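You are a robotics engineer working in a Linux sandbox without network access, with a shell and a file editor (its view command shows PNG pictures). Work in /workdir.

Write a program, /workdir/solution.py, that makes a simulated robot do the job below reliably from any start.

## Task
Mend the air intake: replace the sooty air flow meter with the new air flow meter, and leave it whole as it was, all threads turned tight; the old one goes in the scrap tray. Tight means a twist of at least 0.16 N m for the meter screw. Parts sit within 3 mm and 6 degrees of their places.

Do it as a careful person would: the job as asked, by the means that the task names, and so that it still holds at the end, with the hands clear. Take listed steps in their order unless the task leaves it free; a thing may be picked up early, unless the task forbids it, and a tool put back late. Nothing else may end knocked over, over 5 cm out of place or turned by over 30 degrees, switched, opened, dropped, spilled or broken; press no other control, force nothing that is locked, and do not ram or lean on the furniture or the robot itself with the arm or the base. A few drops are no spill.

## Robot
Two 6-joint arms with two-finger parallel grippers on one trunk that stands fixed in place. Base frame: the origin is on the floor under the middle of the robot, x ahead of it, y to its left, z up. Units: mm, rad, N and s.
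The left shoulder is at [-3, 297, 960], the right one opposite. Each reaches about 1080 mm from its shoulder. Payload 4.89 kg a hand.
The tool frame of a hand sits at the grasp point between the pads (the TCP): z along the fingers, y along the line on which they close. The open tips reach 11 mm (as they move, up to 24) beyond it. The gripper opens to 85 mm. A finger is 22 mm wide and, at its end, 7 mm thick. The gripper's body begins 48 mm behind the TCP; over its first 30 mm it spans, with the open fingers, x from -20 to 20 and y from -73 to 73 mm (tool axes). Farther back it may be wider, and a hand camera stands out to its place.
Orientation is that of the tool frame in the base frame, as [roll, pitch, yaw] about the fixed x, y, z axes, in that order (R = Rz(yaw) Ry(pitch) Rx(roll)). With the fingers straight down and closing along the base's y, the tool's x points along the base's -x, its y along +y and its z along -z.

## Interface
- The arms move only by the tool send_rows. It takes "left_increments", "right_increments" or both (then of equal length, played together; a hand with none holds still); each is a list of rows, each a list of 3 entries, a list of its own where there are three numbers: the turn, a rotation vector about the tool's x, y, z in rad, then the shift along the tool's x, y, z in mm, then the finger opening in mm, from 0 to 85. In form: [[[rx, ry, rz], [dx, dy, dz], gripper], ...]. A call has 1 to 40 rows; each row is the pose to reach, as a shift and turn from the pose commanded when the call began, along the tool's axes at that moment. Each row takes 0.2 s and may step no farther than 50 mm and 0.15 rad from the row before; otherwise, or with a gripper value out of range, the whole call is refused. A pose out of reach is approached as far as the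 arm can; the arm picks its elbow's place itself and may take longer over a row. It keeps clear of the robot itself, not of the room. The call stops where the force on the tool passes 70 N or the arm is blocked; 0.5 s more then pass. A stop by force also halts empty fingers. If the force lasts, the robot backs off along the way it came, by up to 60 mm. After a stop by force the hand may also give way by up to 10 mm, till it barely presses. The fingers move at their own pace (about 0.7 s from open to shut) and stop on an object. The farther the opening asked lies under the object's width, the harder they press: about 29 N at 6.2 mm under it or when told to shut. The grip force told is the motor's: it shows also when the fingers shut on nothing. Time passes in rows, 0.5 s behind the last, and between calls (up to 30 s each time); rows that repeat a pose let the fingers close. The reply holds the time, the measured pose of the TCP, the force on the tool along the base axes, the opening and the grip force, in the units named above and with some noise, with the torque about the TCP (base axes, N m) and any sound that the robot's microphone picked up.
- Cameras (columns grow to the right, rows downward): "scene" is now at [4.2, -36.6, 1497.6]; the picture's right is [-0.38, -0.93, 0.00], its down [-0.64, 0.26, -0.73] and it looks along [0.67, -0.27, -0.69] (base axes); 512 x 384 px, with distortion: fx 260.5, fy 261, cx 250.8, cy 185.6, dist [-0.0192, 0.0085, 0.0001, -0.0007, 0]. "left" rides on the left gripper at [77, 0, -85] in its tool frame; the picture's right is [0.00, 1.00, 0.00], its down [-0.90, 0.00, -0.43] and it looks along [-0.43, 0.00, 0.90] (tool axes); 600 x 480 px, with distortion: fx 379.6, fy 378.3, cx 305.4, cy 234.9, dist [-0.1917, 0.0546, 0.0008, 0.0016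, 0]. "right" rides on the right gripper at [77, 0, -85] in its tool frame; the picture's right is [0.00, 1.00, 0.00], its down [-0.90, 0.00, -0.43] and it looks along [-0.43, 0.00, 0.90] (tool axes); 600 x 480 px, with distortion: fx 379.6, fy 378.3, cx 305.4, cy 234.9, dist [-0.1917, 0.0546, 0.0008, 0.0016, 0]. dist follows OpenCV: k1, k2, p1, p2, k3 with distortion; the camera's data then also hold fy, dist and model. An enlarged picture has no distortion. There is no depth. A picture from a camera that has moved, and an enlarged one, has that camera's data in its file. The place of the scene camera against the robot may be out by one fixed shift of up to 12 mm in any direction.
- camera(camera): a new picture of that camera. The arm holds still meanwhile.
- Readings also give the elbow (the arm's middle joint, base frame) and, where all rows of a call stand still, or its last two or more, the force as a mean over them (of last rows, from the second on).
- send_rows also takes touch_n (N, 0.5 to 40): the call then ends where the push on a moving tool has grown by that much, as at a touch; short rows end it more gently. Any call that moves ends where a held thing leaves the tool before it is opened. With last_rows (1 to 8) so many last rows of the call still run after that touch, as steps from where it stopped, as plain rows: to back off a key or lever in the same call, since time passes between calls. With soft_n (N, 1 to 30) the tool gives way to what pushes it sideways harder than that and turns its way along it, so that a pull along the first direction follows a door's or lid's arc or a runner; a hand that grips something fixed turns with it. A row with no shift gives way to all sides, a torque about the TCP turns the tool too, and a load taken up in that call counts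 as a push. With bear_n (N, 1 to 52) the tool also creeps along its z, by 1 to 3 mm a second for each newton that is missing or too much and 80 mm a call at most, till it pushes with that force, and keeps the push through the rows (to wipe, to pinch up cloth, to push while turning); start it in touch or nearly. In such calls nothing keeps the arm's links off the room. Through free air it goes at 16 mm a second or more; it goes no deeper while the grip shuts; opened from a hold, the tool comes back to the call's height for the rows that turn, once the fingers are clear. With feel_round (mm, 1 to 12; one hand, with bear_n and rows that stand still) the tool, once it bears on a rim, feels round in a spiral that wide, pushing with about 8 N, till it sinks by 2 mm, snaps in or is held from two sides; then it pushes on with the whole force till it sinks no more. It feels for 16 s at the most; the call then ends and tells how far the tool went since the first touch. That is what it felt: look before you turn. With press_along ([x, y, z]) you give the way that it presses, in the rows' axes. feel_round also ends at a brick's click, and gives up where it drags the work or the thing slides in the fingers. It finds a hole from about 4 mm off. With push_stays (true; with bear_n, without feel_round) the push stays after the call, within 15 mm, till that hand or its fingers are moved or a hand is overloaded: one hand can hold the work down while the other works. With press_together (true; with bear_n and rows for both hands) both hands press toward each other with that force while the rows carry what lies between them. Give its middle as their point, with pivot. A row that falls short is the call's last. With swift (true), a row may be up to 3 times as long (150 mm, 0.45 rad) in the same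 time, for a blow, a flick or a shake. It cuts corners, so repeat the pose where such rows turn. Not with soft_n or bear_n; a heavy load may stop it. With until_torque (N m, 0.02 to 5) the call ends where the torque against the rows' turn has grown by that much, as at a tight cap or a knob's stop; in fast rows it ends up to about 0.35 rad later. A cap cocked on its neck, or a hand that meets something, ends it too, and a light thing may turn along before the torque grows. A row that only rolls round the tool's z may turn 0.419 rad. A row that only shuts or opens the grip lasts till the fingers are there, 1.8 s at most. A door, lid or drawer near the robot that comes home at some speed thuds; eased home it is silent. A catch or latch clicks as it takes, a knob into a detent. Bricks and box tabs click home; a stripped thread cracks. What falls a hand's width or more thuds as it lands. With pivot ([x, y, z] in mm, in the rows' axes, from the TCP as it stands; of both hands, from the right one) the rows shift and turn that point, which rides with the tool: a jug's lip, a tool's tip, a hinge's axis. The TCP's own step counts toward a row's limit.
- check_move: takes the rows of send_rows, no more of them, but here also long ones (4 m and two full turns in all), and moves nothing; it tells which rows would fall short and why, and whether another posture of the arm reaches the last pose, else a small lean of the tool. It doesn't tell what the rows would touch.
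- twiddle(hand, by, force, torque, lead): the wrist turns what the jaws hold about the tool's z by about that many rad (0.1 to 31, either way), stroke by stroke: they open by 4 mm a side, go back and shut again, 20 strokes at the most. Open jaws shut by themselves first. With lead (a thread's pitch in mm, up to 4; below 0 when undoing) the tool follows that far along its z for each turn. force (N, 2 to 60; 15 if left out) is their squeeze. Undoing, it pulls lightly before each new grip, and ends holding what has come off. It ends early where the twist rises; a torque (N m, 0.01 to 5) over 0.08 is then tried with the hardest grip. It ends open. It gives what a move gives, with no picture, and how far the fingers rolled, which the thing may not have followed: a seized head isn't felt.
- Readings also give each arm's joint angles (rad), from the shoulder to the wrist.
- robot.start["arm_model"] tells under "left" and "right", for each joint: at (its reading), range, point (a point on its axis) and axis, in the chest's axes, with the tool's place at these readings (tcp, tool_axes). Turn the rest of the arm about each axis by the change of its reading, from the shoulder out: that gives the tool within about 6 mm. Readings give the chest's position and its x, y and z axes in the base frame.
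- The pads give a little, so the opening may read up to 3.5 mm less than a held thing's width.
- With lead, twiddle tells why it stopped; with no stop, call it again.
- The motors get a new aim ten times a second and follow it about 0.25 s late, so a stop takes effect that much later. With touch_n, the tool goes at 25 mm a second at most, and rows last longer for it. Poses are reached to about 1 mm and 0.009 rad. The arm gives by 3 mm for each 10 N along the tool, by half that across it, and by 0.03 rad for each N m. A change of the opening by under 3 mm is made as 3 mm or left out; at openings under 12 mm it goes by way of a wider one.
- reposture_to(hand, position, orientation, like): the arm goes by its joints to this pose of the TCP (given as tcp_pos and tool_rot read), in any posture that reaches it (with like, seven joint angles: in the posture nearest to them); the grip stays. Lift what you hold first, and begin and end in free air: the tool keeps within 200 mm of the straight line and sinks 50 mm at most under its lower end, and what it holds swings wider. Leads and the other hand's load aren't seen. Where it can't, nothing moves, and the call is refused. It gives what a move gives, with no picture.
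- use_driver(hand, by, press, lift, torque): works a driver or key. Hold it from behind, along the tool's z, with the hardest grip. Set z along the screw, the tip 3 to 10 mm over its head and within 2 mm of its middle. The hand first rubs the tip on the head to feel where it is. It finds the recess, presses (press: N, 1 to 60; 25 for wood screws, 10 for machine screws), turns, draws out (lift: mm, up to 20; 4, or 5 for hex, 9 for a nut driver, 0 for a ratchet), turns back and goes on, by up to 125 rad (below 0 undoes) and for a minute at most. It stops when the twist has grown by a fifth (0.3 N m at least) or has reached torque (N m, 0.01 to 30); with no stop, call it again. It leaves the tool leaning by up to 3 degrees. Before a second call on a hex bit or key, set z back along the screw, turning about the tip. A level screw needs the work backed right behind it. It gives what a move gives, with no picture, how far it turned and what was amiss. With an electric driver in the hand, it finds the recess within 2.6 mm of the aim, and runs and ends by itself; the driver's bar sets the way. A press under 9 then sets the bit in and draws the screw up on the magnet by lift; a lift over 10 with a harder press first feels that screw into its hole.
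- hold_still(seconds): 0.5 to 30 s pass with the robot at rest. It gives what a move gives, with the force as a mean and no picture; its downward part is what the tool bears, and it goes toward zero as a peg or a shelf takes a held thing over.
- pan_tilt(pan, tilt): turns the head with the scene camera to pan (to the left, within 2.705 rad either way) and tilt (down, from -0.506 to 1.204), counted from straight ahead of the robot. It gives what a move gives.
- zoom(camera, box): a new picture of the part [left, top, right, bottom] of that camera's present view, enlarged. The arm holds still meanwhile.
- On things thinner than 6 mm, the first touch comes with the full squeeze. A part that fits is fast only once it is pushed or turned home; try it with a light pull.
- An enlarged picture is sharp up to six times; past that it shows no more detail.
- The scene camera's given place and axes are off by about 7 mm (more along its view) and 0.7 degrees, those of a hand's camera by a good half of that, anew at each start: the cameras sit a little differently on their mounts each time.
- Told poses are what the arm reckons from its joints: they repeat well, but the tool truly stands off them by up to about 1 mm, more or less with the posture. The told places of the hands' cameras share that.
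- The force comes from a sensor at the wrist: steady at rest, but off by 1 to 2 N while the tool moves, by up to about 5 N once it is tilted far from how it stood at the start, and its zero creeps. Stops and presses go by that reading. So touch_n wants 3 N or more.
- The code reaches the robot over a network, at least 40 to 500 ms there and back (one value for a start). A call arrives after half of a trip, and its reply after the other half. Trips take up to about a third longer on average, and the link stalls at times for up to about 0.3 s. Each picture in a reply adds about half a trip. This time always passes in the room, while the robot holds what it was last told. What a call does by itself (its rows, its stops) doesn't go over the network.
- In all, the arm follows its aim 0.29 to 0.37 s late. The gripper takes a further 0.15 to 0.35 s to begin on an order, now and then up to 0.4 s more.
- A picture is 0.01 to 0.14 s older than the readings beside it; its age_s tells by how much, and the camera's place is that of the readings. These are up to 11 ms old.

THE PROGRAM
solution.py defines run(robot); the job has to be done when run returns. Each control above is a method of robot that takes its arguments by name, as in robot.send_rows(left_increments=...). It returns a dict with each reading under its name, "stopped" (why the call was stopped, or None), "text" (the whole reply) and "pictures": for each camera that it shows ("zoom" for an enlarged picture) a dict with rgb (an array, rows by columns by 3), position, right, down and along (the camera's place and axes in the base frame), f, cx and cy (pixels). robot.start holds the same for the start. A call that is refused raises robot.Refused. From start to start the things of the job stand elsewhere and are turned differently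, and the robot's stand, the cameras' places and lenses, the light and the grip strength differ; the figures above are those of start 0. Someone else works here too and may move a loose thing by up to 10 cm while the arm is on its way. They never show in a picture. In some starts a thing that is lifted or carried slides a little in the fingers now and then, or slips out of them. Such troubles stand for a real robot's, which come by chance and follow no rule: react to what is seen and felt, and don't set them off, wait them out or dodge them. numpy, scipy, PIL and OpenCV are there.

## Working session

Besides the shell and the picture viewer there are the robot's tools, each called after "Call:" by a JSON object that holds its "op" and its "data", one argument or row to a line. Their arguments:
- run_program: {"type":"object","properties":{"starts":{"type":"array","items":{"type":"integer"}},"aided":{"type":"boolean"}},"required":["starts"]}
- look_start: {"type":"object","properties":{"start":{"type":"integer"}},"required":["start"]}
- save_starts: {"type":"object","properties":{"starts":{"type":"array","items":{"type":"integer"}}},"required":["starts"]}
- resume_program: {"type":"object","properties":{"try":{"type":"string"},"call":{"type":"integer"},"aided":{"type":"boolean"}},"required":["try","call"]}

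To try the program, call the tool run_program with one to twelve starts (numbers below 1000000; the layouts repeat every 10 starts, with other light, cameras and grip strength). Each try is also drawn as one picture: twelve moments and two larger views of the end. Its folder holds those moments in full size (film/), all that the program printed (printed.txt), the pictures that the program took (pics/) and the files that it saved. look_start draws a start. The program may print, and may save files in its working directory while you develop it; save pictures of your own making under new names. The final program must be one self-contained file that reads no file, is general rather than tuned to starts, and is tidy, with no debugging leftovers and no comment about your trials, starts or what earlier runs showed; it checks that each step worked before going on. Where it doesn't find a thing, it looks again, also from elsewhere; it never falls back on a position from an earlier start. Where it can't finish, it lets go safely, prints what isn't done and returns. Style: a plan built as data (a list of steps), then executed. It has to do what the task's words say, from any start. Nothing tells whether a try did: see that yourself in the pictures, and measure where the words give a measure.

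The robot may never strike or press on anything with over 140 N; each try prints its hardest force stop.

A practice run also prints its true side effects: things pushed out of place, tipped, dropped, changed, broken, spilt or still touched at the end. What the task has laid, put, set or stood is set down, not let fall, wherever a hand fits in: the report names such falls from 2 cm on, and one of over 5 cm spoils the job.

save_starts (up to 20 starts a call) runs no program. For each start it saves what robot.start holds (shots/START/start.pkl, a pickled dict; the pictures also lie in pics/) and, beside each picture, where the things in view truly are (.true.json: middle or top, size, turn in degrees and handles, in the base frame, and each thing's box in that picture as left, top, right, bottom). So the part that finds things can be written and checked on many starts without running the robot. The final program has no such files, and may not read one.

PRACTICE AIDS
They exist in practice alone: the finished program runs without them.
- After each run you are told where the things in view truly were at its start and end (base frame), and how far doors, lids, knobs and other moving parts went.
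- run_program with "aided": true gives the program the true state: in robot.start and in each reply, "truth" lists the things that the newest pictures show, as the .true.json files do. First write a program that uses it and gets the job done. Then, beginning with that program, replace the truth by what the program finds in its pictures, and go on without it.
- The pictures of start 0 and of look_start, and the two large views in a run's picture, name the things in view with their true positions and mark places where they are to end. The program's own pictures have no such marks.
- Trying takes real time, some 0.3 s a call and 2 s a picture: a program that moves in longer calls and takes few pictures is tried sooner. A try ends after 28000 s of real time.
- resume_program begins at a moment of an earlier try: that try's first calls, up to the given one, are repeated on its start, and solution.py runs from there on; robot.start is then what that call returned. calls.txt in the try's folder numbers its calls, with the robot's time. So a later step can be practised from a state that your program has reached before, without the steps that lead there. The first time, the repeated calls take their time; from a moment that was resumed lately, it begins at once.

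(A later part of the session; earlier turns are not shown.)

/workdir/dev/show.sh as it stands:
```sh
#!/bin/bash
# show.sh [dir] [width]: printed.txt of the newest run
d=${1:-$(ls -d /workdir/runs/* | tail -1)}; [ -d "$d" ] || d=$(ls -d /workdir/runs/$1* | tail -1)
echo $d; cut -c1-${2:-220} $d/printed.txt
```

```bash
cd /workdir/dev; cat p62_driver.py p64_screws.py xdev.py build.py
```

```text
    # ---- the driver: the rack is reached only with leaning fingers, so the left hand takes it in between

    def choose_depot(self):
        """Choose where the left hand is to hold the driver by its blade: over bare bench beside the work."""
        left, stand = self.left, self.room["stand"].p
        aside = stand + 240.0 * unit(flat(stand - self.room["intake"].p))
        options = []
        for spot in [s for s in self.sight.free_spots(70.0, aside) if np.linalg.norm(s - stand) > 215.0][:12]:
            for yaw in np.radians([-45, -60, -75, -90, -30]):
                depot, axes = Pose(spot + 65.0 * UP, rz(yaw - math.pi / 2)), facing(yaw, math.radians(65))
                tool = Pose(depot(37.0 * UP) - 8.0 * axes[:, 2], axes)
                q = left.chain.posture(tool)
                if q is not None and self.room.clearance(left, tool, 40.0, ("left arm",)) > 18.0 \
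                        and self.right.chain.posture(Pose(depot(180.0 * UP), facing(0.0))) is not None:
                    slack = np.minimum(q - left.chain.range[:, 0], left.chain.range[:, 1] - q).min()
                    options.append((np.linalg.norm(spot - aside) / 300.0 - min(slack, 0.45), depot, tool))
        if not options:
            raise Trouble("there is no room to pass the driver from hand to hand")
        _, self.depot, self.left_post = min(options, key=lambda option: option[0])

    def move_left(self, goal, opening=40.0):
        self.room.remove("left arm")
        try:
            self.room.travel(self.left, goal, opening)
        finally:
            self.room.put_arm(self.left)

    def park_left(self):
        self.move_left(self.sight.parking(self.left))

    def ready_left(self):
        """Bring the open left hand to its post."""
        if np.linalg.norm(self.left.tool.p - self.left_post.p) > 3.0:
            if np.linalg.norm(flat(self.right.tool.p - self.depot.p)) < 330.0:
                self.sight.park(self.right)
            self.move_left(self.left_post)
        if self.left.width < 35.0:
            self.left.grip(40.0)
            self.room.put_arm(self.left)

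    def align_driver(self, place):
        """Bring the driver to a pose close by, however it has slid in the fingers on the way."""
        self.sight.follow_driver()
        self.room.travel(self.right, self.tool_for(place))

    def pass_driver(self, then=None):
        """Pass the driver from the right hand to the left, turned so that a given grasp can follow."""
        left, right = self.left, self.right
        self.ready_left()
        places = spun(self.depot, 6)
        if then:
            places = [place for place in places if self.fits_hand(place @ then.tool, then.width + 14.0, "driver")
                      and self.awkward(place @ then.tool) < lean_of(then.tool) ** 2 + 0.06] or places
        place = self.place_for_load(places, 1.7) or self.place_for_load(spun(self.depot, 6), 1.7)
        if place is None:
            raise Trouble("the hands cannot meet")
        self.room.travel(right, self.tool_for(place.moved(65.0 * UP)))
        self.align_driver(place.moved(65.0 * UP))
        if right.feel(self.tool_for(place), 6.0, 5.0) > 2.0:
            raise Trouble("the driver met the left fingers")
        if not 3.5 < left.grip(0.0) < 8.0:
            left.grip(40.0)
            raise Trouble("the left fingers did not close on the driver's blade")
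        left.load = Load("driver", DRIVER, left.tool.inverse() @ place, left.width)
        self.room.put_arm(left)
        self.let_go()

    def take_from_left(self, grasp):
        self.take("driver", grasp)
        self.left.load = None
        self.left.grip(40.0)
        self.room.put_arm(self.left)
        self.lift(65.0)

    def fetch_driver(self, then=None):
        """Get the driver into the left hand, from wherever it is."""
        if self.left.load:
            self.left.rest()
            return
        if not self.right.load:
            pose = self.sight.find_loose("driver")
            self.driver_yaw = pose.yaw if self.driver_yaw is None else self.driver_yaw
            if self.room.things["left arm"].distance(pose([[0, 0, 100.0]]) + [[0, 0, 0], [0, 0, 90], [0, 0, 180]]).min() < 110.0:
                self.sight.park(self.right)
                self.park_left()
            grasps = driver_grasps(RACK_LEANS if pose.tilt < 0.5 else np.radians([45, 60, 75, 90]))
            self.take("driver", self.choose_grasp("driver", pose, (grasps, spun(self.depot, 6)), steepest=1.7))
            self.lift(65.0)
        self.pass_driver(then)

    def wield_driver(self):
        """Get the driver into the right hand, along its fingers."""
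        arm = self.right
        if arm.load and arm.load.name == "driver":
            self.inspect_load()
            if drives_well(arm.load.in_hand, arm.width) and arm.load.in_hand.p[2] < 110.0:
                return
        self.fetch_driver()
        pose = self.sight.find_near("driver")
        grasps = [grasp for grasp in driver_grasps([0.0]) if grasp.cost == 0.0]
        grasps = [grasp for grasp in grasps if abs((pose @ grasp.tool).R[:, 1] @ self.depot.R[:, 1]) > 0.85]
        self.take_from_left(self.choose_grasp("driver", pose, (grasps, [pose])))
        self.inspect_load()

    def rack_place(self):
        return Pose(self.room["rack"]((RACK_TOP - RACK_DEPTH) * UP), rz(self.driver_yaw))

    def return_driver(self):
        """Stand the driver in its rack, turned as it was."""
        if self.driver_yaw is None:
            return
        if "rack" not in self.room:
            self.sight.find_standing("rack")
        for _ in range(3):
            home = self.rack_place()
            if not self.right.load and not self.left.load:
                pose = self.sight.find_near("driver")
                if pose.tilt < 0.1 and np.linalg.norm(pose.p - home.p) < 6.0:
                    return
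            self.fetch_driver(self.choose_grasp("driver", home, (driver_grasps(RACK_LEANS), [home])))
            self.sight.find_standing("rack")
            pose = self.sight.find_near("driver")
            self.take_from_left(self.choose_grasp("driver", pose, *((driver_grasps(RACK_LEANS), spun(self.rack_place(), n)) for n in (1, 12))))
            place = self.bring_over("rack", lambda: [self.rack_place()], RACK_DEPTH + 24.0) \
                or self.bring_over("rack", lambda: spun(self.rack_place(), 12), RACK_DEPTH + 24.0)
            if place:
                self.align_driver(place.moved((RACK_DEPTH + 16.0) * UP))
                self.lower(place, 14.0)
        raise Trouble("the driver does not stand in its rack")

    # ---- the screws

    def over_screw(self, head, sense, height):
        """The upright tool pose with the driver's tip over a screw, wound up for a stroke."""
        arm = self.right
        tool = Pose(head + 110.0 * UP, facing(yaw_of(head - arm.base)))
        q = arm.chain.posture(tool)
        axes = tool.R @ rz(-sense * STROKE / 2 - arm.chain.roll_sign * q[5])
        return Pose(head + height * UP - axes @ arm.load.in_hand.p, axes)

    def roll_rows(self, angles, start=Pose(np.zeros(3))):
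        """Rows that roll the tool about the driver's tip, from a pose given in the tool's axes."""
        tip = self.right.load.in_hand.p
        poses = [start @ Pose(tip - rz(angle) @ tip, rz(angle)) for angle in angles]
        return [(turn_of(pose.R), pose.p) for pose in poses]

    def stroke(self, head, angle, rows, torque):
        """Press the driver's tip into a screw and turn it; notes and returns how high the head then stands."""
        arm = self.right
        shift = (head + 1.0 * UP - (arm.aim @ arm.load.in_hand).p) @ arm.aim.R
        angles = np.r_[0.0, 0.0, np.linspace(0.0, angle, rows + 1), angle, angle]
        arm.send(self.roll_rows(angles, Pose(shift)), bear_n=10.0, until_torque=torque)
        head[2] = (arm.tool @ arm.load.in_hand).p[2] + RECESS
        return head[2] - self.room["intake"].p[2]

    def wind_back(self, sense):
        """Draw the driver out of the recess, set it upright, turn it back for the next stroke and look at it."""
        arm = self.right
        angle = -sense * STROKE / 2 - arm.roll
        angles = np.linspace(0.0, angle, math.ceil(abs(angle) / 0.4) + 1)
        tip, upright = arm.load.in_hand.p, turn(np.cross(UP, -UP @ arm.aim.R))
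        arm.send(self.roll_rows([0.0], Pose(-6.0 * UP)) + self.roll_rows([0.0], Pose(-12.0 * UP))
                 + self.roll_rows(angles, Pose(tip - upright @ tip - 12.0 * UP, upright)))
        self.check_driver()

    def check_driver(self):
        if not (self.sight.follow_driver() and drives_well(self.right.load.in_hand, self.right.width)):
            raise Trouble("the driver has shifted in the fingers")

    def draw_out(self):
        """Ease the twist, under which the tip would stick, and lift the driver off the screw."""
        arm = self.right
        for _ in range(3):
            for _ in range(6):
                if arm.load and abs(arm.moment[2]) > 0.09:
                    arm.send(self.roll_rows([-math.copysign(0.03, arm.moment[2])] * 3))
            if arm.feel(arm.aim.moved(30.0 * UP), 22.0, 3.0) < 20.0:
                return
        raise Trouble("the driver sticks in the screw")

    def set_driver(self, k, sense):
        """Bring the driver's tip close over a screw in the intake; returns the place of its head."""
        if self.heads[k] is None:
            self.heads[k] = self.sight.see_screw(self.room["intake"], k)
        if self.heads[k] is None:
            raise Trouble("the screw is not to be seen")
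        self.wield_driver()
        self.room.travel(self.right, self.over_screw(self.heads[k], sense, 25.0))
        self.check_driver()
        self.right.go(self.over_screw(self.heads[k], sense, 5.0), step=8.0)
        return self.heads[k]

    def undo_screw(self, k):
        """Turn a screw of the old meter till it rises no more."""
        arm = self.right
        head, heights = self.set_driver(k, -1), []
        try:
            while len(heights) < 16:
                heights.append(self.stroke(head, -STROKE, 12, 0.55))
                high, stays = heights[-1] > SCREW_FREE - 2.5, len(heights) > 2 and heights[-1] - heights[-2] < 0.25
                if high and (arm.stopped or len(heights) > 8 and (stays or heights[-1] - heights[0] > 4.0)):
                    return
                if high and stays and abs(heights[-1] - heights[-3]) < 0.4:
                    return
                if arm.stopped or heights[-1] < max(heights + [SCREW_TIGHT]) - 2.5:
                    break
                if stays and len(heights) > 3 and heights[-1] - heights[-4] < 0.3:
                    break
                self.wind_back(-1)
            self.heads[k] = None
            raise Trouble("the driver does not turn the screw out")
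        finally:
            self.draw_out()

    def take_screw(self, head, k):
        """Lift a loose screw out of an ear of the old meter; returns whether it came."""
        arm, outward = self.right, math.copysign(1.0, EARS[k][0])
        grasp = grasp_at([3.5 * outward, 0, -7.3], -UP, [0, -outward, 0], SCREW_HEAD)
        tool = Pose(head, self.room["intake"].R) @ grasp.tool
        self.room.travel(arm, tool.backed(25.0), 20.0)
        if arm.feel(tool, 5.0, 2.0) > 1.5:
            raise Trouble("the fingers met something on the way to the screw")
        miss = (tool.inverse() @ arm.tool).p
        if abs(arm.grip(0.0) - SCREW_HEAD) > 2.0:
            raise Trouble("the fingers did not close on the screw's head")
        arm.load = Load("screw", SCREW, grasp.tool.inverse().moved(-miss * [1, 0, 1]), arm.width)
        if arm.feel(arm.aim.moved(25.0 * UP), 15.0, 2.5) < 6.0:
            return True
        arm.load = None
        arm.grip(20.0)
        arm.go(arm.aim.backed(30.0), step=8.0)
        return False

    def insert_screw(self, meter, k):
        """Stand the held screw in an ear of a meter; it can only be off its place along the pads."""
        arm = self.right
        places = [Pose(meter(EARS[k] + SCREW_LENGTH * UP), rz(meter.yaw + swing)) for swing in (0.0, 0.15, -0.15, 0.3, -0.3)]
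        tools = [tool for tool in map(self.tool_for, places) if arm.chain.posture(tool) is not None]
        if not tools:
            raise Trouble("the hand does not reach the ear")
        self.room.travel(arm, tools[0].moved(25.0 * UP))
        for along in (0.0, 1.2, -1.2, 2.4, -2.4):
            tool = tools[0] @ Pose([along, 0.0, 0.0])
            arm.go(tool.moved(10.0 * UP), step=8.0)
            if arm.feel(tool, 3.0, 1.0) < 3.5:
                arm.load = None
                arm.grip(20.0)
                return arm.go(arm.aim.backed(30.0), step=8.0)
            arm.go(arm.aim.moved(4.0 * UP), step=4.0)
        raise Trouble("the screw does not go into the ear")

    def move_screw(self, k):
        """Move a loose screw from its ear of the old meter to the same ear of the new one."""
        arm = self.right
        for _ in range(3):
            if arm.load and arm.load.name == "screw":
                self.sight.find_near("new meter")
            else:
                self.fetch_driver()
                self.stand_new_meter()
                head = self.heads[k] = self.sight.see_screw(self.room["intake"], k)
                if head is None:
                    break
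                if not self.take_screw(head, k):
                    self.undo_screw(k)
                    continue
            self.insert_screw(self.room["new meter"], k)
            break
        if self.sight.see_screw(self.room["new meter"], k) is None:
            raise Trouble("the screw does not stand in the new meter's ear")

    def drive_screw(self, k):
        """Turn a screw of the new meter down, and then tight."""
        arm = self.right
        head = self.set_driver(k, 1)
        heights = [head[2] - self.room["intake"].p[2]]
        try:
            while len(heights) < 18:
                heights.append(self.stroke(head, STROKE, 14 if heights[-1] > SCREW_TIGHT + 2.6 else 35, 0.14))
                if heights[-1] < min(heights[-2], SCREW_FREE) - 3.5:
                    break
                if (arm.stopped or arm.moment[2] > 0.08) and self.tighten():
                    if heights[-1] < SCREW_TIGHT + 2.8:
                        return
                    break
                if len(heights) > 5 and abs(heights[-1] - heights[-5]) < 0.4:
                    break
                self.wind_back(1)
            self.heads[k] = None
            raise Trouble("the driver does not turn the screw down")
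        finally:
            self.draw_out()

    def tighten(self):
        """Turn on in small steps till the twist is well over what is asked; gives up if it stays low."""
        arm, twists = self.right, []
        while arm.roll < 2.97 and (len(twists) < 5 or twists[-1] > 0.08):
            arm.send(self.roll_rows([0.025 if twists and twists[-1] > 0.12 else 0.05] * 4), bear_n=10.0)
            twists.append(arm.moment[2])
            if twists[-1] > 2.0 * TIGHT or sum(twists[-4:]) > 4 * 1.5 * TIGHT:
                return True
        return False


# ======== dev hooks ========
import pickle, time, sys, os, traceback
np.set_printoptions(suppress=True, precision=2, linewidth=170)
Pose.__repr__ = lambda s: f"P({s.p} y{math.degrees(s.yaw):.1f} t{math.degrees(s.tilt):.1f})"
DEV = dict(calls=0, clock=0.0, truth={}, depth=0)
def say(*a): print(f"[{DEV['calls']:4d} {DEV['clock']:6.1f}]" + "  " * DEV['depth'], *a)
def brief(x):
    if isinstance(x, (View, Arm, Job)): return type(x).__name__[0]
    if isinstance(x, Grasp): return f"G(w{x.width} z{x.tool.R[:,2]} y{x.tool.R[:,1]})"
    if isinstance(x, (list, tuple)): return "[" + ", ".join(brief(y) for y in x[:4]) + (f"..{len(x)}" if len(x) > 4 else "") + "]"
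    if isinstance(x, (float, np.floating)): return f"{x:.2f}"
    return str(x).replace("\n", "")
class Spy:
    def __init__(s, robot): s.r = robot; s.start = robot.start; s.Refused = robot.Refused; s.note(robot.start)
    def note(s, r):
        DEV['clock'] = r.get('clock', DEV['clock']); DEV['reply'] = r
        tr = r.get('truth') or []
        for n in {t['name'] for t in tr}: DEV['truth'][n] = [t for t in tr if t['name'] == n]
    def __getattr__(s, name):
        if name.startswith('__'): raise AttributeError(name)
        f = getattr(s.r, name)
        def g(**k):
            DEV['calls'] += 1
            r = f(**k); s.note(r)
            if r.get('stopped'): say('   stop:', str(r['stopped'])[:160])
            for line in r.get('text', '').splitlines():
                if any(w in line.lower() for w in ('sound', 'thud', 'crack', 'click', 'heard')): say('   SOUND:', line[:200])
            return r
        return g
def trace(owner, name, after=None, args=True):
    f = getattr(owner, name) if isinstance(owner, type) else globals()[name]
    def g(*a, **k):
        DEV['depth'] += 1; t0 = time.process_time()
        try: r = f(*a, **k)
        except Trouble as e:
            DEV['depth'] -= 1; say(name, 'RAISED', e); raise
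        DEV['depth'] -= 1
        say(name, brief([x for x in a if not isinstance(x, (Job, Sight, Room, Arm))]) if args else '', '->', brief(r), after(*a) if after else '', f'cpu {time.process_time()-t0:.1f}' if time.process_time() - t0 > 1 else '')
        return r
    if isinstance(owner, type): setattr(owner, name, g)
    else: globals()[name] = g
def armstate(a): return f"{a.side[0]} p={a.tool.p} f={a.force} m={a.moment} w={a.width} q5={a.q[5]:.2f}"
def tr(name): return [(t.get('centre'), t.get('yaw'), t.get('tilt')) for t in DEV['truth'].get(name, [])]
for n in ('find_standing', 'find_holes', 'see_screw', 'find_seat', 'find_loose', 'find_near', 'still_there', 'inspect_meter', 'still_stands', 'tray_holds_meter', 'inspect_driver', 'see_handle'):
    if hasattr(Sight, n): trace(Sight, n)
trace(Sight, 'calibrate', lambda s: f"mount {np.degrees(s.eye.mount[:3])} {s.eye.mount[3:]} " + str({k: v.pose for k, v in s.room.things.items()}))
trace(Sight, 'survey', lambda s: str({k: v.pose for k, v in s.room.things.items()}))
trace(Arm, 'feel', lambda a, *x: armstate(a)); trace(Arm, 'grip', lambda a, *x: armstate(a))
for n in ('nudge', 'take', 'let_go', 'lay_handier', 'recover', 'pass_driver', 'take_screw', 'insert_screw'): trace(Job, n)
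trace(Job, 'choose_depot', lambda j: f"{j.depot}")
for n in ('choose_grasp', 'place_for_load'): trace(Job, n, args=False)
for n in ('stroke', 'tighten'): trace(Job, n, lambda j, *a: armstate(j.right))
_fit = Sight.fit
def fit_(s, views, name, *a, **k):
    r = _fit(s, views, name, *a, **k); DEV.setdefault('shares', []).append(round(float(r[1]), 2)); return r
Sight.fit = fit_
for n in ('find_loose', 'find_near', 'still_there'):
    def mk(f):
        def g(*a, **k):
            DEV['shares'] = []
            try: return f(*a, **k)
            finally: say('     shares', DEV['shares'])
        return g
    setattr(Sight, n, mk(getattr(Sight, n)))
_print = print
def print(*a):
    e = sys.exc_info()[1]
    if e is not None and not isinstance(e, Trouble) and not getattr(e, 'shown', 0): e.shown = 1; _print(traceback.format_exc())
    _print(*a)
def freeze(job):
    def enc(o):
        if isinstance(o, Spy): return ('SPY',)
        if isinstance(o, (Grasp, Kind)): return ('NT', type(o).__name__, [enc(x) for x in o])
        if type(o).__name__ in globals() and isinstance(globals()[type(o).__name__], type) and hasattr(o, '__dict__'):
            if id(o) in seen: return ('REF', id(o))
            seen.add(id(o)); return ('OBJ', type(o).__name__, id(o), {k: enc(v) for k, v in o.__dict__.items() if k != 'logs'})
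        if isinstance(o, dict): return ('D', {k: enc(v) for k, v in o.items()})
        if isinstance(o, list): return ('L', [enc(v) for v in o])
        if isinstance(o, tuple): return ('T', [enc(v) for v in o])
        return ('V', o)
    seen = set(); return enc(job)
def thaw(e, spy):
    refs = {}
    def dec(e):
        if e[0] == 'SPY': return spy
        if e[0] == 'NT': return globals()[e[1]](*[dec(x) for x in e[2]])
        if e[0] == 'REF': return refs[e[1]]
        if e[0] == 'OBJ':
            o = refs[e[2]] = object.__new__(globals()[e[1]])
            for k, v in e[3].items(): o.__dict__[k] = dec(v)
            if e[1] == 'Room': o.__dict__.setdefault('failures', [])
            return o
        if e[0] == 'D': return {k: dec(v) for k, v in e[1].items()}
        if e[0] == 'L': return [dec(v) for v in e[1]]
        if e[0] == 'T': return tuple(dec(v) for v in e[1])
        return e[1]
    return dec(e)
def run(robot):
    spy = Spy(robot); first = 0
    if RESUME:
        import base64, zlib
        first, DEV['calls'], e = pickle.loads(zlib.decompress(base64.b64decode(RESUME))); job = thaw(e, spy)
    else: job = Job(spy)
    for number, (title, *step) in enumerate(PLAN):
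        if number < first: continue
        pickle.dump((number, DEV['calls'], freeze(job)), open(f'state{number}.pkl', 'wb'))
        if number == STOP: break
        say(f'==== {number} {title}')
        if not carry_out(job, title, *step):
            say('FAILED', title); break
    else:
        pickle.dump((len(PLAN), DEV['calls'], freeze(job)), open(f'state{len(PLAN)}.pkl', 'wb'))
    if 'extra' in globals(): extra(job)
    say('end'); _print('.' * int(globals().get('PAD', 1700)))
_reaches = Arm.reaches
def reaches_(s, goals):
    r = _reaches(s, goals)
    if not r: say('check_move', r, goals[-1], DEV['reply'].get('text', '')[:300])
    return r
Arm.reaches = reaches_
_arrives = Arm.arrives
def arrives_(s, goals, *a, **k):
    r = _arrives(s, goals, *a, **k)
    if not r: say('FELL SHORT', goals[-1], 'at', s.tool, DEV['reply'].get('text', '')[:500].replace('\n', ' | '))
    return r
Arm.arrives = arrives_
"""build.py final | dev [stop=N] [from=runs/xxx:N] [extra=file]"""
import sys, glob, base64, zlib, pickle
src=''.join(open(f).read() for f in sorted(glob.glob('/workdir/dev/p[0-9][0-9]_*.py')))
if sys.argv[1]=='dev':
    o=dict(a.split('=') for a in sys.argv[2:]); res=None
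    if 'from' in o:
        d,n=o['from'].split(':'); b=open(f'/workdir/runs/{d}/state{n}.pkl','rb').read(); res=base64.b64encode(zlib.compress(b)).decode(); print('resume', d, 'at call',pickle.loads(b)[1])
    src+=open('/workdir/dev/xdev.py').read()+f"\nATTEMPTS = {o.get('att',1)}\nSTOP = {o.get('stop',99)}\n"+(open('/workdir/dev/'+o['extra']).read() if 'extra' in o else '')+f"\nRESUME = {res!r}\n"
compile(src,'solution.py','exec'); open('/workdir/solution.py','w').write(src); print(len(src.splitlines()),'lines')
```

```bash
cd /workdir/dev; cat p40_room.py p50_sight.py
```

```text
# ---------------------------------------------------------------- keeping clear of things

def hand_balls(opening):
    """Groups of balls (x, y, z, radius) in the tool's axes that cover fingers, body and camera."""
    half = min(opening, 85.0) / 2
    tip = finger_reach(2 * half)
    fingers = [[(x, s * (half + y), tip - z, 0) for x in (-11, 0, 11) for y in (0, 7.5) for z in (0, 10, 20, 30)]
               + [(0, s * (half + 13), tip - 44, 13), (0, s * (half + 15), tip - 62, 15)] for s in (-1, 1)]
    body = [(0, y, -68, 21) for y in (-half - 10, -20, 0, 20, half + 10)] + [(0, 0, -110, 40), (0, 0, -150, 42)]
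    others = [body, [(82, 0, -97, 27), (50, 0, -120, 25)], [(0, 0, -195, 42), (0, 0, -245, 50)]]
    return [np.array(group, float) for group in fingers + others]


def round_balls(balls):
    """A convex part round some balls."""
    ways = np.array([w for w in itertools.product((-1, 0, 1), repeat=3) if any(w)], float)
    ways /= np.linalg.norm(ways, axis=1, keepdims=True)
    return (balls[:, None, :3] + balls[:, None, 3:] * ways).reshape(-1, 3)


def hand_parts(tool, opening):
    return [tool(round_balls(group)) for group in hand_balls(opening)]


def arm_balls(arm, q):
    """Balls in the room that cover an arm's wrist and forearm."""
    joints = arm.chain.forward(q)[2]
    line = np.vstack([np.linspace(joints[4], joints[3], 3), np.linspace(joints[3], joints[2], 6)[1:]])
    return np.c_[line, np.full(len(line), 52.0)]


Stance = collections.namedtuple("Stance", "tool ray cost swing")


class Room:
    """The things whose places are known, and ways for the arms between them."""

    def __init__(self):
        self.things, self.failures = {}, []

    def __getitem__(self, name):
        return self.things[name].pose

    def __contains__(self, name):
        return name in self.things

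    def put(self, name, pose, parts=None):
        self.things[name] = Solid(parts or KINDS[name].parts, pose)

    def put_arm(self, arm):
        balls = arm_balls(arm, arm.q)
        parts = hand_parts(arm.tool, arm.width) + [round_balls(balls[:3]), round_balls(balls[2:])]
        self.put(arm.side + " arm", Pose(np.zeros(3)), parts)

    def failures_near(self, tool):
        """How often an arm has failed to get to a tool pose much like this one."""
        return sum(np.linalg.norm(tool.p - other.p) < 80.0 and np.trace(tool.R.T @ other.R) > 2.95 for other in self.failures)

    def remove(self, name):
        self.things.pop(name, None)

    def others(self, *names):
        return [solid for name, solid in self.things.items() if name not in names]

    def gap(self, balls, skip=()):
        return min([(solid.distance(balls[:, :3]) - balls[:, 3]).min() for solid in self.others(*skip)] + [200.0])

    def hand_gap(self, tool, opening, skip=()):
        balls = np.vstack(hand_balls(opening))
        return self.gap(np.c_[tool(balls[:, :3]), balls[:, 3]], skip)

    def clearance(self, arm, tool, opening=None, skip=(), q=None, loaded=True):
        """The least gap that an arm and its load keep at a pose; -inf if it is out of reach."""
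        gap = self.hand_gap(tool, max(arm.opening, arm.width) if opening is None else opening, skip)
        if loaded and arm.load:
            points = (tool @ arm.load.in_hand)(arm.load.points)
            gap = min(gap, self.gap(np.c_[points, np.zeros(len(points))], skip))
        if gap < -5.0:
            return gap
        q = arm.chain.posture(tool) if q is None else q
        return -math.inf if q is None else min(gap, self.gap(arm_balls(arm, q), skip))

    def passes(self, arm, goals, least):
        """Whether an arm gets through some poses on straight lines, keeping that clear."""
        start, q = arm.aim, arm.q
        for goal in goals:
            along, angle = arm.chain.line(start, q, goal)
            n = max(1, math.ceil(max(np.linalg.norm(goal.p - start.p) / 18.0, angle / 0.15)))
            for k in range(1, n + 1):
                q = arm.chain.solve(along(k / n), q)
                if not arm.chain.allows(q, 0.01) or self.clearance(arm, along(k / n), q=q) < least:
                    return False
            start = goal
        return True

    def ways(self, arm, goal):
        """Ways to a pose, the simplest first: straight, over the top, or by way of the arm's front."""
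        def raised(tool, height):
            tool = Pose(at_height(tool.p, max(height, tool.p[2])), tool.R)
            for _ in range(10):
                if arm.chain.posture(tool) is not None:
                    break
                tool = tool.moved(15.0 * unit(flat(arm.base - tool.p)))
            return tool

        yield [goal]
        level = self["bench"].p[2] if "bench" in self else arm.aim.p[2] - 200.0
        for upright in (False, True):
            for height in level + np.array([150.0, 200.0, 260.0, 320.0]):
                way = [raised(arm.aim, height), raised(goal, height), goal]
                if upright:
                    middle = flat(way[0].p + way[1].p) / 2 - arm.base
                    near = arm.base + min(np.linalg.norm(middle), 680.0) * unit(middle)
                    way.insert(1, Pose(at_height(near, height), facing(yaw_of(middle))))
                yield way

    def way_to(self, arm, goal):
        """A way through free air to a pose, or None."""
        ends = min(self.clearance(arm, arm.aim, q=arm.q), self.clearance(arm, goal))
        for least in (18.0, 8.0) if ends > -math.inf else ():
            for way in self.ways(arm, goal):
                if self.passes(arm, way, min(least, ends - 1.0)) and arm.reaches(way):
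                    return way
        return None

    def travel(self, arm, goal, opening=None):
        """Take an arm to a pose through free air."""
        if opening is not None and abs(opening - arm.opening) > 0.5:
            arm.opening = float(opening)
        way = self.way_to(arm, goal)
        if way is None or not arm.arrives(way):
            self.failures.append(goal)
            raise Trouble(f"the {arm.side} arm finds no way to {np.round(goal.p)}")

    def stances(self, arm, target, distance, pitch, upright, skip):
        """Tool poses from which the hand's camera sees a point, about pitch away from straight down."""
        outward = yaw_of(target - arm.base)
        screens = [solid for solid in self.others(*skip) if solid.distance(target[None])[0] > 3.0]
        for swing, more, farther in itertools.product(np.radians(np.arange(-150, 151, 30)), (0.0, 0.25, 0.5), (0.0, 50.0)):
            ray = math.sin(pitch + more) * heading(outward + swing) - math.cos(pitch + more) * UP
            axes = facing(outward + swing, more if upright else pitch + more - math.radians(14))
            camera = target - (distance + farther) * ray
            if not any(solid.hides(camera, target[None])[0] for solid in screens):
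                cost = (1.5 if upright else 0.7) * more + farther / 400 + 0.01 * abs(swing)
                yield Stance(Pose(camera - axes @ CAMERA_AT, axes), ray, cost, swing)

    def spread(self, arm, stances, visited, count):
        """Takes clear stances out of a list, as unlike each other and those visited as may be."""
        def worth(stance):
            if visited + chosen:
                return min(np.linalg.norm(stance.ray - other.ray) for other in visited + chosen) - 1.5 * stance.cost
            return -stance.cost - 0.05 * abs(abs(stance.swing) - math.pi / 2)

        chosen = []
        while stances and len(visited + chosen) < count:
            stance = stances.pop(max(range(len(stances)), key=lambda k: worth(stances[k])))
            if self.clearance(arm, stance.tool) > 18.0:
                chosen.append(stance)
        chosen.sort(key=lambda stance: stance.swing)
        if chosen and np.trace(arm.aim.R.T @ chosen[-1].tool.R) > np.trace(arm.aim.R.T @ chosen[0].tool.R):
            chosen.reverse()
        return chosen

    def tour(self, arm, target, distance, pitch, count, upright=False, skip=()):
        """Takes the hand's camera round a point, and yields at each of so many stops; pitch is in degrees."""
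        stances, visited = list(self.stances(arm, target, distance, math.radians(pitch), upright, skip)), []
        for _ in range(5):
            for stance in self.spread(arm, stances, visited, count):
                way = self.way_to(arm, stance.tool)
                if way and arm.arrives(way, within=20.0):
                    visited.append(stance)
                    yield


# ---------------------------------------------------------------- finding things

def find_screw(view, guess, reach):
    """The middle of the bright ring on a screw's head, on the level of the guess, or None."""
    image = np.exp(brightness(view) - 5.0)
    grid, scores = round_scores(view, image, guess, reach, (2.9, 3.65), (4.8, 6.0))
    best = np.unravel_index(scores.argmax(), scores.shape)
    if scores[best] < 0.15:
        return None
    centre, radius, share = trace_circle(view, image, grid[best], SCREW_RING, 0.7, ridge=True)
    return centre if share > 0.6 and abs(radius - SCREW_RING) < 0.25 else None


class Sight:
    """Finds things with the head's and the right hand's cameras and notes them in the room."""

    def __init__(self, robot, room, arm):
        self.robot, self.room, self.arm = robot, room, arm
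        self.head, self.eye = Eye(robot, "scene"), Eye(robot, "right", arm)
        self.gaze = np.array(robot.start["head pan, tilt"], float)
        self.glance = (0.0, 0.0)
        self.overview = self.bare = self.edges = None
        self.lost = {}

    @property
    def level(self):
        return self.room["bench"].p[2]

    def parking(self, arm):
        """A place for an arm out of the way, before its shoulder."""
        shift = [330.0, -130.0, 100.0] if arm.side == "left" else [400.0, -120.0, 120.0]
        return Pose(at_height(arm.base, arm.chain.points[1][2]) + shift, facing(yaw_of(shift)))

    def park(self, arm):
        self.room.travel(arm, self.parking(arm))

    def overviews(self):
        """Pictures of the bench from the head, which looks about for as long as more are wanted."""
        self.park(self.arm)
        for glance in ((0.0, 0.0), (0.5, 0.1), (-0.4, 0.1), (0.0, -0.25)):
            if glance != self.glance:
                self.glance = glance
                self.robot.pan_tilt(pan=float(self.gaze[0] + glance[0]), tilt=float(min(self.gaze[1] + glance[1], 1.2)))
            wide = self.head.picture()
            yield self.head.look(wide.p + 1000.0 * wide.R[:, 2], 520.0)

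    def look_round(self, target, half, distance, pitch, count, upright=False, skip=()):
        """Enlarged pictures of a place from several sides."""
        views = [self.eye.look(target, half) for _ in self.room.tour(self.arm, target, distance, pitch, count, upright, skip)]
        if len(views) < min(count, 2):
            raise Trouble(f"the hand's camera gets no view of {np.round(target)}")
        return views

    def ignored(self, view, name):
        """Where in a view other dark things, the hand's own fingers and their load are."""
        dark = [solid for other, solid in self.room.things.items()
                if other != name and other in ("intake", "new meter", "old meter", "driver", "left arm")]
        parts = view.hand + view.load + ([] if name == "driver" else [part for solid in dark for part in solid.parts])
        size = 2 * round(1.5 * view.focal[0] / 250.0) + 1
        return cv2.dilate(paint(view, parts), np.ones((size, size), np.uint8))

    def blocks(self, name):
        """What a thing can neither enter nor be seen through."""
        names = ("bench", "stand", "rack", "tray", "left arm") if name != "driver" else ("bench", "intake", "left arm")
        return [self.room.things[other] for other in names if other in self.room and other != name]

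    # ---- things that stand on the bench

    def spot(self, view, name, near=None, within=900.0, sized=False):
        """A rough pose of a standing thing from one picture, or None."""
        kind, shade = KINDS[name], brightness(view)

        def fits(pose):
            if np.linalg.norm(flat(pose.p - (self.arm.base if near is None else near))) > within:
                return False
            if name != "stand":
                return name != "rack" or np.linalg.norm(pose.p - self.room["stand"].p) > 60.0
            wood, holes = (view.sample(shade, pose(points)[None]) for points in (STAND_HOLES * [1, 0, 1], STAND_HOLES))
            return (wood - holes).max() > 0.4

        level = None if sized else self.level + kind.height
        return spot(view, kind.feature(view), kind.levels, kind.seen, level, kind.period, fits,
                    convex=name not in ("intake", "rack"), least=0.7 if name in ("stand", "leaflet") else 0.55)

    def map_bench(self):
        """Note all that the head's first pictures show."""
        close_up, wide = self.overview
        for name in ("intake", "leaflet", "tray", "driver", "rack"):
            near = self.room["driver"].p if name == "rack" and "driver" in self.room else self.room["stand"].p
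            pose = self.spot(close_up, name, near, 60.0 if name == "rack" else 900.0)
            if pose:
                self.room.put(name, pose)
        self.bare = self.bare_places(close_up)
        self.edges = ConvexHull(np.vstack([self.bare, self.bare_places(wide)])[:, :2]).equations

    def bare_places(self, view):
        """Points at which a view shows bare bench, each with the room round it."""
        places = level_grid(self.room["stand"].p, 800.0, 10.0)
        free = view.shows(places)
        for solid in self.room.others("bench"):
            free &= ~solid.hides(view.p, places)
        close = free & (np.linalg.norm(places - self.room["stand"].p, axis=-1) < 220.0)
        for feature, tolerance in ((warmth, 0.09), (brightness, 0.4)):
            values = view.sample(feature(view), places)
            free &= np.abs(values - np.median(values[close])) < tolerance
        labels = ndimage.label(ndimage.binary_opening(free))[0]
        bare = labels == 1 + np.bincount(labels[close])[1:].argmax()
        return np.c_[places[bare], 10.0 * ndimage.distance_transform_edt(bare)[bare] - 5.0]

    def over_bench(self, place):
        return (self.edges @ [place[0], place[1], 1.0]).max() < 30.0

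    def free_spots(self, radius, near, apart=25.0):
        """Bare places on the bench, some way apart, the nearest to a point first."""
        places = self.bare[self.bare[:, 3] > radius, :3]
        for solid in self.room.others("bench", "left arm"):
            places = places[solid.distance(places + 10.0 * UP) > radius]
        spots = []
        while len(places) and len(spots) < 40:
            spots.append(places[np.linalg.norm(flat(near)[:2] - places[:, :2], axis=1).argmin()])
            places = places[np.linalg.norm(places - spots[-1], axis=1) > apart]
        return spots

    def survey(self):
        """Find the meter stand, whose size tells the bench's height, and the things round it."""
< truncated lines 302-354 >
...       self.room.put(name, pose)
                yield pose

    def fit_standing(self, view, name, pose):
        kind = KINDS[name]
        return fit_outline([view], kind.feature, kind.seen, pose, [0, 0, 0.1, 5, 5, 0], [4, 2, 1.5], 0.03,
                           ignored=[self.ignored(view, name)])

    def find_standing(self, name):
        """Find the stand, the rack or the tray from close by."""
        top = np.vstack(KINDS[name].parts)[:, 2].max()
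        for rough in self.rough_places(name):
            for _ in self.room.tour(self.arm, rough([0, 0, top]), 270.0, 20, 2, skip=(name,)):
                view = self.eye.look(rough([0, 0, top / 2]), 135.0)
                pose = self.spot(view, name, rough.p, 200.0)
                if not pose:
                    view = self.eye.picture()
                    pose = self.spot(view, name, rough.p, 200.0)
                pose, share = self.fit_standing(view, name, pose) if pose else (None, 0.0)
                if share > 0.3:
                    if name == "rack":
                        hole = find_hole(self.eye.look(pose(top * UP), 25.0), pose(top * UP), RACK_HOLE, 8.0)
                        pose = pose if hole is None else Pose(hole - top * UP, pose.R)
                    self.room.put(name, pose)
                    return pose
        raise Trouble(f"the {name} is not to be seen")

    def still_stands(self, name):
        """Whether a picture from where the hand is shows a standing thing at its noted pose."""
        seen, share = self.fit_standing(self.eye.picture(), name, self.room[name])
        return share > 0.45 and np.linalg.norm(seen.p - self.room[name].p) < 3.0

    def tray_holds_meter(self):
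        """Whether something of a meter's size hides the tray's floor, and nothing lies over its rim."""
        tray = self.find_standing("tray")
        view = self.eye.look(tray(12.0 * UP), 100.0)
        inside = level_grid(12.0 * UP, 60.0, 1.0)[15:-15]
        rim = np.vstack([np.linspace(a, b, 60) for a, b in itertools.pairwise(
            np.array([[1, 1, 1], [-1, 1, 1], [-1, -1, 1], [1, -1, 1], [1, 1, 1]]) * [66.0, 51.0, 24.0])])[None]
        inside, rim = (view.sample(redness(view), tray(points)) for points in (inside, rim))
        dull = 0.5 * np.median(inside)
        return np.sum(inside < dull) > 700 and ndimage.uniform_filter1d((rim[0] < dull) * 1.0, 8).max() < 0.9

    # ---- screws and the seat

    def see_screw(self, meter, k, reach=3.0):
        """The head of the screw in an ear of a meter, or None. Its ring shines only to some sides."""
        guess, rays = meter(EARS[k] + 12.5 * UP), []
        for pitch, count in ((12, 2), (8, 4)):
            for _ in self.room.tour(self.arm, guess, 175.0, pitch, count, True, ("new meter", "old meter")):
                view = self.eye.look(guess, 18.0 + reach)
                point = find_screw(view, guess, reach)
                if point is None:
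                    continue
                for other, pixel in rays:
                    head, miss = meet([(other, pixel), (view, view.project(point))])
                    if miss < 0.6 and np.linalg.norm(view.p - other.p) > 28.0 and abs(head[2] - guess[2]) < 12.0:
                        return head
                rays.append((view, view.project(point)))
        return None

    def find_seat(self):
        """Find the old meter in the intake by its two screws and its brown connector; returns the screws' heads."""
        for rough in self.rough_places("intake"):
            self.room.put("old meter", rough)
            heads = [self.see_screw(rough, k, 20.0) for k in range(2)]
            if any(head is None for head in heads):
                continue
            if abs(np.linalg.norm(heads[1] - heads[0]) - np.linalg.norm(EARS[1] - EARS[0])) > 1.2:
                continue
            view, seats = self.eye.look(np.mean(heads, axis=0), 45.0), []
            for a, b in (heads, heads[::-1]):
                axes = rz(yaw_of(b - a) - yaw_of(EARS[1] - EARS[0]))
                seat = Pose(at_height((a + b) / 2 - axes @ EARS.mean(axis=0), self.level + SEAT), axes)
                seats.append((view.sample(warmth(view), seat(level_grid([0, 21, 13.6], 4.0, 1.0))).mean(), seat, [a, b]))
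            _, seat, heads = max(seats, key=lambda s: s[0])
            self.room.put("intake", seat)
            self.room.put("old meter", seat)
            return heads
        raise Trouble("the old meter's screws are not to be seen")

    # ---- things that may lie any way

    def fit(self, views, name, pose, stiff=(0.3, 0.3, 0.3, 8, 8, 8), reaches=(5, 4, 3, 2, 1.5, 1), axes=np.eye(3)):
        feature, least = EDGES[name]
        return fit_outline(views, feature, KINDS[name].seen, pose, stiff, reaches, least, self.blocks(name),
                           [self.ignored(view, name) for view in views], axes)

    def variants(self, name, pose):
        """A pose and those that look much like it."""
        if name == "driver":
            ends = (Pose(np.zeros(3)), Pose([0, 0, 188.0], turn([math.pi, 0, 0])))
            return [pose @ end @ Pose(np.zeros(3), rz(a)) for end in ends for a in np.radians([0, 20, 40])]
        return [pose @ Pose(np.zeros(3), rz(a)) for a in np.radians([0, 180])]

    def blobs_like(self, view, name):
        """Places at which a view shows a patch of about the colour and size of a thing, the likeliest first."""
        kind, found = KINDS[name], []
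        image = kind.feature(view)
        known = self.ignored(view, name) | paint(view, self.room.things["leaflet"].parts if "leaflet" in self.room else [])
        for contour in blobs(np.where(known > 0, np.percentile(image, 20), image), kind.levels, 12, image.size / 6):
            place = view.on_level(contour[:, 0].mean(axis=0), self.level + 25.0)
            area = cv2.contourArea(contour) / view.scale(place) ** 2
            if 420.0 < area < 3600.0 and np.linalg.norm(flat(place - self.arm.base)) < 1150.0 and self.over_bench(place):
                patch = cv2.drawContours(np.zeros(image.shape, np.uint8), [contour], 0, 1, -1)
                band = cv2.dilate(patch, np.ones((7, 7), np.uint8)) > patch
                contrast = np.median(image[patch > 0]) - np.median(image[band])
                found.append((min(contrast, 0.7) - 0.4 * abs(math.log(area / 1500.0)), place))
        places = []
        for worth, place in sorted(found, key=lambda f: -f[0]):
            if worth > 0.15 and all(np.linalg.norm(place - other) > 30.0 for other in places):
                places.append(place)
        return places

    def loose_places(self, name):
        """Where a loose thing may be: where it last was, then wherever a camera sees its like."""
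        middle = np.vstack(KINDS[name].seen).mean(axis=0)
        if name in self.room:
            yield self.room[name](middle)
        last = self.room[name] if name in self.room else self.lost.get(name)
        for centre in ([at_height(last(middle), self.level)] if last else []) + [self.room["stand"].p]:
            for _ in self.room.tour(self.arm, centre + 60.0 * UP, 330.0, 12, 2, skip=(name,)):
                yield from self.blobs_like(self.eye.picture(), name)[:2]
        for view in self.overviews():
            yield from self.blobs_like(view, name)[:3] + self.blobs_like(self.head.wide, name)[:3]
        for centre in self.free_spots(30.0, self.room["stand"].p, 230.0):
            for _ in self.room.tour(self.arm, centre + 60.0 * UP, 330.0, 12, 1):
                yield from self.blobs_like(self.eye.picture(), name)[:3]

    def find_near(self, name):
        """Measure a thing that should be close to its noted pose, or else search for it."""
        if name not in self.room:
            return self.find_loose(name)
        noted, middle = self.room[name], np.vstack(KINDS[name].seen).mean(axis=0)
        if name == "driver":
            views = self.look_round(noted(middle), 55.0, 200.0, 50, 2, skip=(name,))
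        else:
            views = self.look_round(noted(8.0 * UP), 46.0, 180.0, 16, 2, upright=True, skip=(name,))
        pose, share = self.fit(views, name, noted, (0.05, 0.05, 0.1, 3, 3, 3), (5, 3, 2, 1.5, 1, 0.6))
        if share < 0.55:
            if name == "new meter" and self.in_stand(noted):
                self.find_standing("stand")
            pose = self.find_loose(name)
            if not self.in_stand(pose):
                return pose
            views = self.look_round(pose(8.0 * UP), 46.0, 180.0, 16, 2, upright=True, skip=(name,))
        if name != "driver" and self.in_stand(pose):
            upright = Pose(at_height(pose(8.0 * UP), self.level + STAND_TOP), rz(pose.yaw))
            pose = self.fit(views, name, upright, (0, 0, 0.1, 3, 3, 0), (1.5, 1, 0.6))[0]
        self.room.put(name, pose)
        return pose

    def in_stand(self, meter):
        return meter.tilt < 0.08 and np.linalg.norm(self.room["stand"](STAND_HOLES) - meter.p, axis=1).min() < 3.5

    def find_loose(self, name):
        """Find a meter or the driver, however it lies."""
        kind, tried = KINDS[name], []
        middle = np.vstack(kind.seen).mean(axis=0)
        for place in self.loose_places(name):
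            if sum(np.linalg.norm(place - other) < 25.0 for other in tried) > 1:
                continue
            tried.append(place)
            try:
                views = self.look_round(place, 68.0, 235.0, 50 if name == "driver" else 27, 3, skip=(name, "bench"))
            except Trouble:
                continue
            guesses = search_poses(views, kind.feature, kind.seen, place, self.blocks(name),
                                   [self.ignored(view, name) for view in views])
            guesses = [pose for guess in guesses[:1 if name == "driver" else 3] for pose in self.variants(name, guess)]
            if name != "driver":
                guesses += [Pose(hole, rz(yaw)) for hole in self.room["stand"](STAND_HOLES)
                            if np.linalg.norm(flat(hole - place)) < 30.0 for yaw in np.radians(np.arange(0, 360, 30))]
            fits = [self.fit(views, name, pose) for pose in guesses]
            fits = [fit for fit in fits if fit[0](np.vstack(kind.parts))[:, 2].min() > self.level - 4.0]
            pose, share = max(fits + [(None, 0.0)], key=lambda fit: fit[1])
            if share > 0.5 and np.linalg.norm(pose(middle) - place) < 45.0:
                if name == "driver" and name in self.room:
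                    turned = yaw_of(pose.R.T @ self.room[name].R[:, 0])
                    pose = pose @ Pose(np.zeros(3), rz(turned - wrap(turned, math.pi / 3)))
                self.room.put(name, pose)
                return pose
        raise Trouble(f"the {name} is not to be found")

    def still_there(self, name):
        """Whether a picture from where the hand is shows the thing at its noted pose."""
        pose = self.room[name]
        middle = np.vstack(KINDS[name].seen).mean(axis=0)
        view = self.eye.look(pose(middle), 50.0)
        seen, share = self.fit([view], name, pose, (0.02, 0.02, 0.02, 2, 2, 0.5), (3, 2, 1))
        return share > 0.35 and np.linalg.norm(seen(middle) - pose(middle)) < 2.5

    def inspect_meter(self):
        """Measure how a meter sits in the fingers; returns whether it has slid between the pads."""
        tool, load = self.arm.tool, self.arm.load
        noted = tool @ load.in_hand
        view = self.eye.look(noted(-10.0 * UP), 58.0)
        fingers = [cv2.dilate(paint(view, view.hand), np.ones((11, 11), np.uint8))]
        feature, least = EDGES[load.name]

        def fit(pose, stiff, reaches):
            return fit_outline([view], feature, METER, pose, stiff, reaches, least, ignored=fingers, axes=tool.R)

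        slides = [tool @ Pose([0, 0, z], turn([0, angle, 0])) @ load.in_hand for z in (0, 6) for angle in (0, -0.2, 0.2)]
        seen, share = max((fit(pose, [0, 0.15, 0, 5, 0.5, 5], (6, 4, 3, 2, 1, 0.6)) for pose in slides), key=lambda f: f[1])
        slid = share > max(0.45, fit(noted, [0, 0.004, 0, 0.2, 0.2, 0.2], (1, 0.6))[1] + 0.12)
        if slid:
            load.in_hand = tool.inverse() @ seen
        return slid

    def see_handle(self):
        """The pose of the driver in the tool's frame, as its handle shows it. Depth is seen poorly,
        so it is taken to have slid only along itself, unless the picture clearly shows otherwise."""
        tool, load = self.arm.tool, self.arm.load
        load.square_handle(self.arm.width)
        middle = Pose(HANDLE_MIDDLE * UP)
        noted, parts = tool @ load.handle @ middle, [middle.inverse()(part) for part in HANDLE]
        across = unit(np.cross(tool.R[:, 1], noted.R[:, 2]))
        axes = np.column_stack([across, tool.R[:, 1], np.cross(across, tool.R[:, 1])])
        view = self.eye.look(noted(-10.0 * UP), 48.0)

        def best(shifts, leans, stiff):
            guesses = [Pose(noted.p + axes @ [x, 0, z], turn(lean * axes[:, 1]) @ noted.R)
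                       for x, z, lean in itertools.product(shifts, (0, -5, -11), leans)]
            return max((fit_outline([view], greenness, parts, guess, stiff, (6, 4, 3, 2, 1, 0.6), 0.05, axes=axes)
                        for guess in guesses), key=lambda fit: fit[1])

        slid = best([0.0], [0.0], [0.01, 0.02, 0.01, 0, 0.5, 6])
        shifted = best((0, -10, 10), (0, -0.2, 0.2), [0.01, 0.15, 0.01, 6, 0.5, 6])
        apart = abs((shifted[0].p - noted.p) @ across) > 4.0 or shifted[0].R[:, 2] @ noted.R[:, 2] < math.cos(0.08)
        pose, share = shifted if shifted[1] > slid[1] + 0.12 and (apart or slid[1] < 0.35) else slid
        if share < 0.35:
            raise Trouble("the driver is not to be seen in the fingers")
        return tool.inverse() @ pose @ middle.inverse()

    def inspect_driver(self):
        """Measure how the driver sits in the fingers: roughly by its handle, then by the end of its shank."""
        tool, load = self.arm.tool, self.arm.load
        load.handle = self.see_handle()
        pose = tool @ load.handle
        view = self.eye.look(pose(8.0 * UP), 14.0)
        handle = cv2.dilate(paint(view, [pose(part) for part in HANDLE]), np.ones((21, 21), np.uint8))
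        fine, share = fit_outline([view], darkness, SHANK, pose, [0, 0, 0, 2, 2, 0], (3.5, 2.5, 1.5, 0.8, 0.4), 0.04,
                                  ignored=[handle], axes=tool.R)
        load.in_hand = tool.inverse() @ (fine if share > 0.4 else pose)
        return load.in_hand, share

    def follow_driver(self):
        """Note how the driver has slid in the fingers; returns whether only along itself."""
        load, seen = self.arm.load, self.see_handle()
        slide = (load.handle.inverse() @ seen).p
        if np.linalg.norm(slide[:2]) > 2.2 or seen.R[:, 2] @ load.handle.R[:, 2] < math.cos(0.06):
            load.in_hand = load.handle = seen
            return False
        if abs(slide[2]) > 0.7:
            load.in_hand, load.handle = load.in_hand @ Pose(slide[2] * UP), load.handle @ Pose(slide[2] * UP)
        return True
```

```bash
cd /workdir/dev; python3 build.py dev att=10 from=038_start71:12; ls ../runs | tail -20; cat brief.sh
```

```text
resume 038_start71 at call 283
2419 lines
032_start59
033_start50
034_start58
035_start58
036_start58
037_start60
037_start62
037_start64
037_start66
037_start67
038_start62
038_start67
038_start71
038_start72
038_start73
038_start75
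038_start77
038_start78
039_start78
040_start78
#!/bin/bash
/workdir/dev/show.sh "$1" 260 | grep -v "check_move\|shares\|feel \|grip \|stop:\|let_go\|still_there.*True\|place_for_load\|choose_grasp\|\.\.\.\.\." | sed -e 's/stroke \[\[[^]]*\], //' -e 's/see_screw \[P([^)]*), /see_screw /' | cut -c1-${2:-150}
```

Call:
{"op": "resume_program", "data": {
  "try": "038_start71",
  "call": 283
}}

```text
start 71: the program ran to its end; ended at 946 s after 228 calls; force stops 0; side effects: none; picture: runs/041_start71/film.png
truly, at the start (base frame, mm): new air flow meter middle [713.0, -68.0, 776.0], turned -2.0 degrees; meter screw middle [799.0, -248.0, 837.0], turned -45.0 degrees; meter screw middle [822.0, -294.0, 837.0], turned -45.0 degrees; sooty air flow meter middle [816.0, -265.0, 822.0], turned -45.0 degrees; scrap tray top [931.0, -511.0, 744.0], turned -71.0 degrees; meter stand middle [663.0, -60.0, 765.0], turned -20.0 degrees
truly, at the end (base frame, mm): new air flow meter middle [816.0, -265.0, 822.0], turned -45.0 degrees; meter screw middle [799.0, -248.0, 838.0], turned -132.0 degrees; meter screw middle [822.0, -294.0, 838.0], turned -140.0 degrees; sooty air flow meter middle [932.0, -509.0, 758.0], turned 30.0 degrees; scrap tray top [931.0, -511.0, 744.0], turned -71.0 degrees
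[ 495  922.3] still_stands [rack] -> True  
[ 496  922.3] see_handle [] -> P([39.43  0.59 96.06] y180.0 t155.3)  
[ 499  930.6]      stop: stopped in row 32 (right hand): the force on the tool changed by as much as was asked; the commanded pose now lies on the row's line, as far along as the tool g
[ 499  930.6] feel [P([1045.91 -337.15  841.6 ] y-167.5 t155.0), 5.00, 2.50] -> 8.70 r p=[1046.1 -337.   850.3] f=[-1.8  1.2  0.1] m=[-0.11 -0.32 -0.12] w=27.2 q5=-0.27 
[ 500  931.9]   grip [41.20] -> 40.60 r p=[1046.1 -337.   850.2] f=[-1.8  1.2 -0.6] m=[-0.12 -0.3  -0.12] w=40.6 q5=-0.27 
[ 501  933.7] let_go [] -> None  
[ 507  939.0] find_near [driver] -> P([1049.98 -335.93  745.92] y15.5 t0.2)  
[ 507  939.0]      shares [0.86]
[ 507  939.0] ==== 16 take the hands clear
[ 511  946.1] end
.................................................................................................................................................................................................................................................................................................................................................................................................................................................................................................................................................................................................................................................................................................................................................................................................................................................................................................................................................................................................................................................................................................................................................................................................................................................................................................................................................................................................................................................................................................................................................................................................................................................................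...................................................................................................
```

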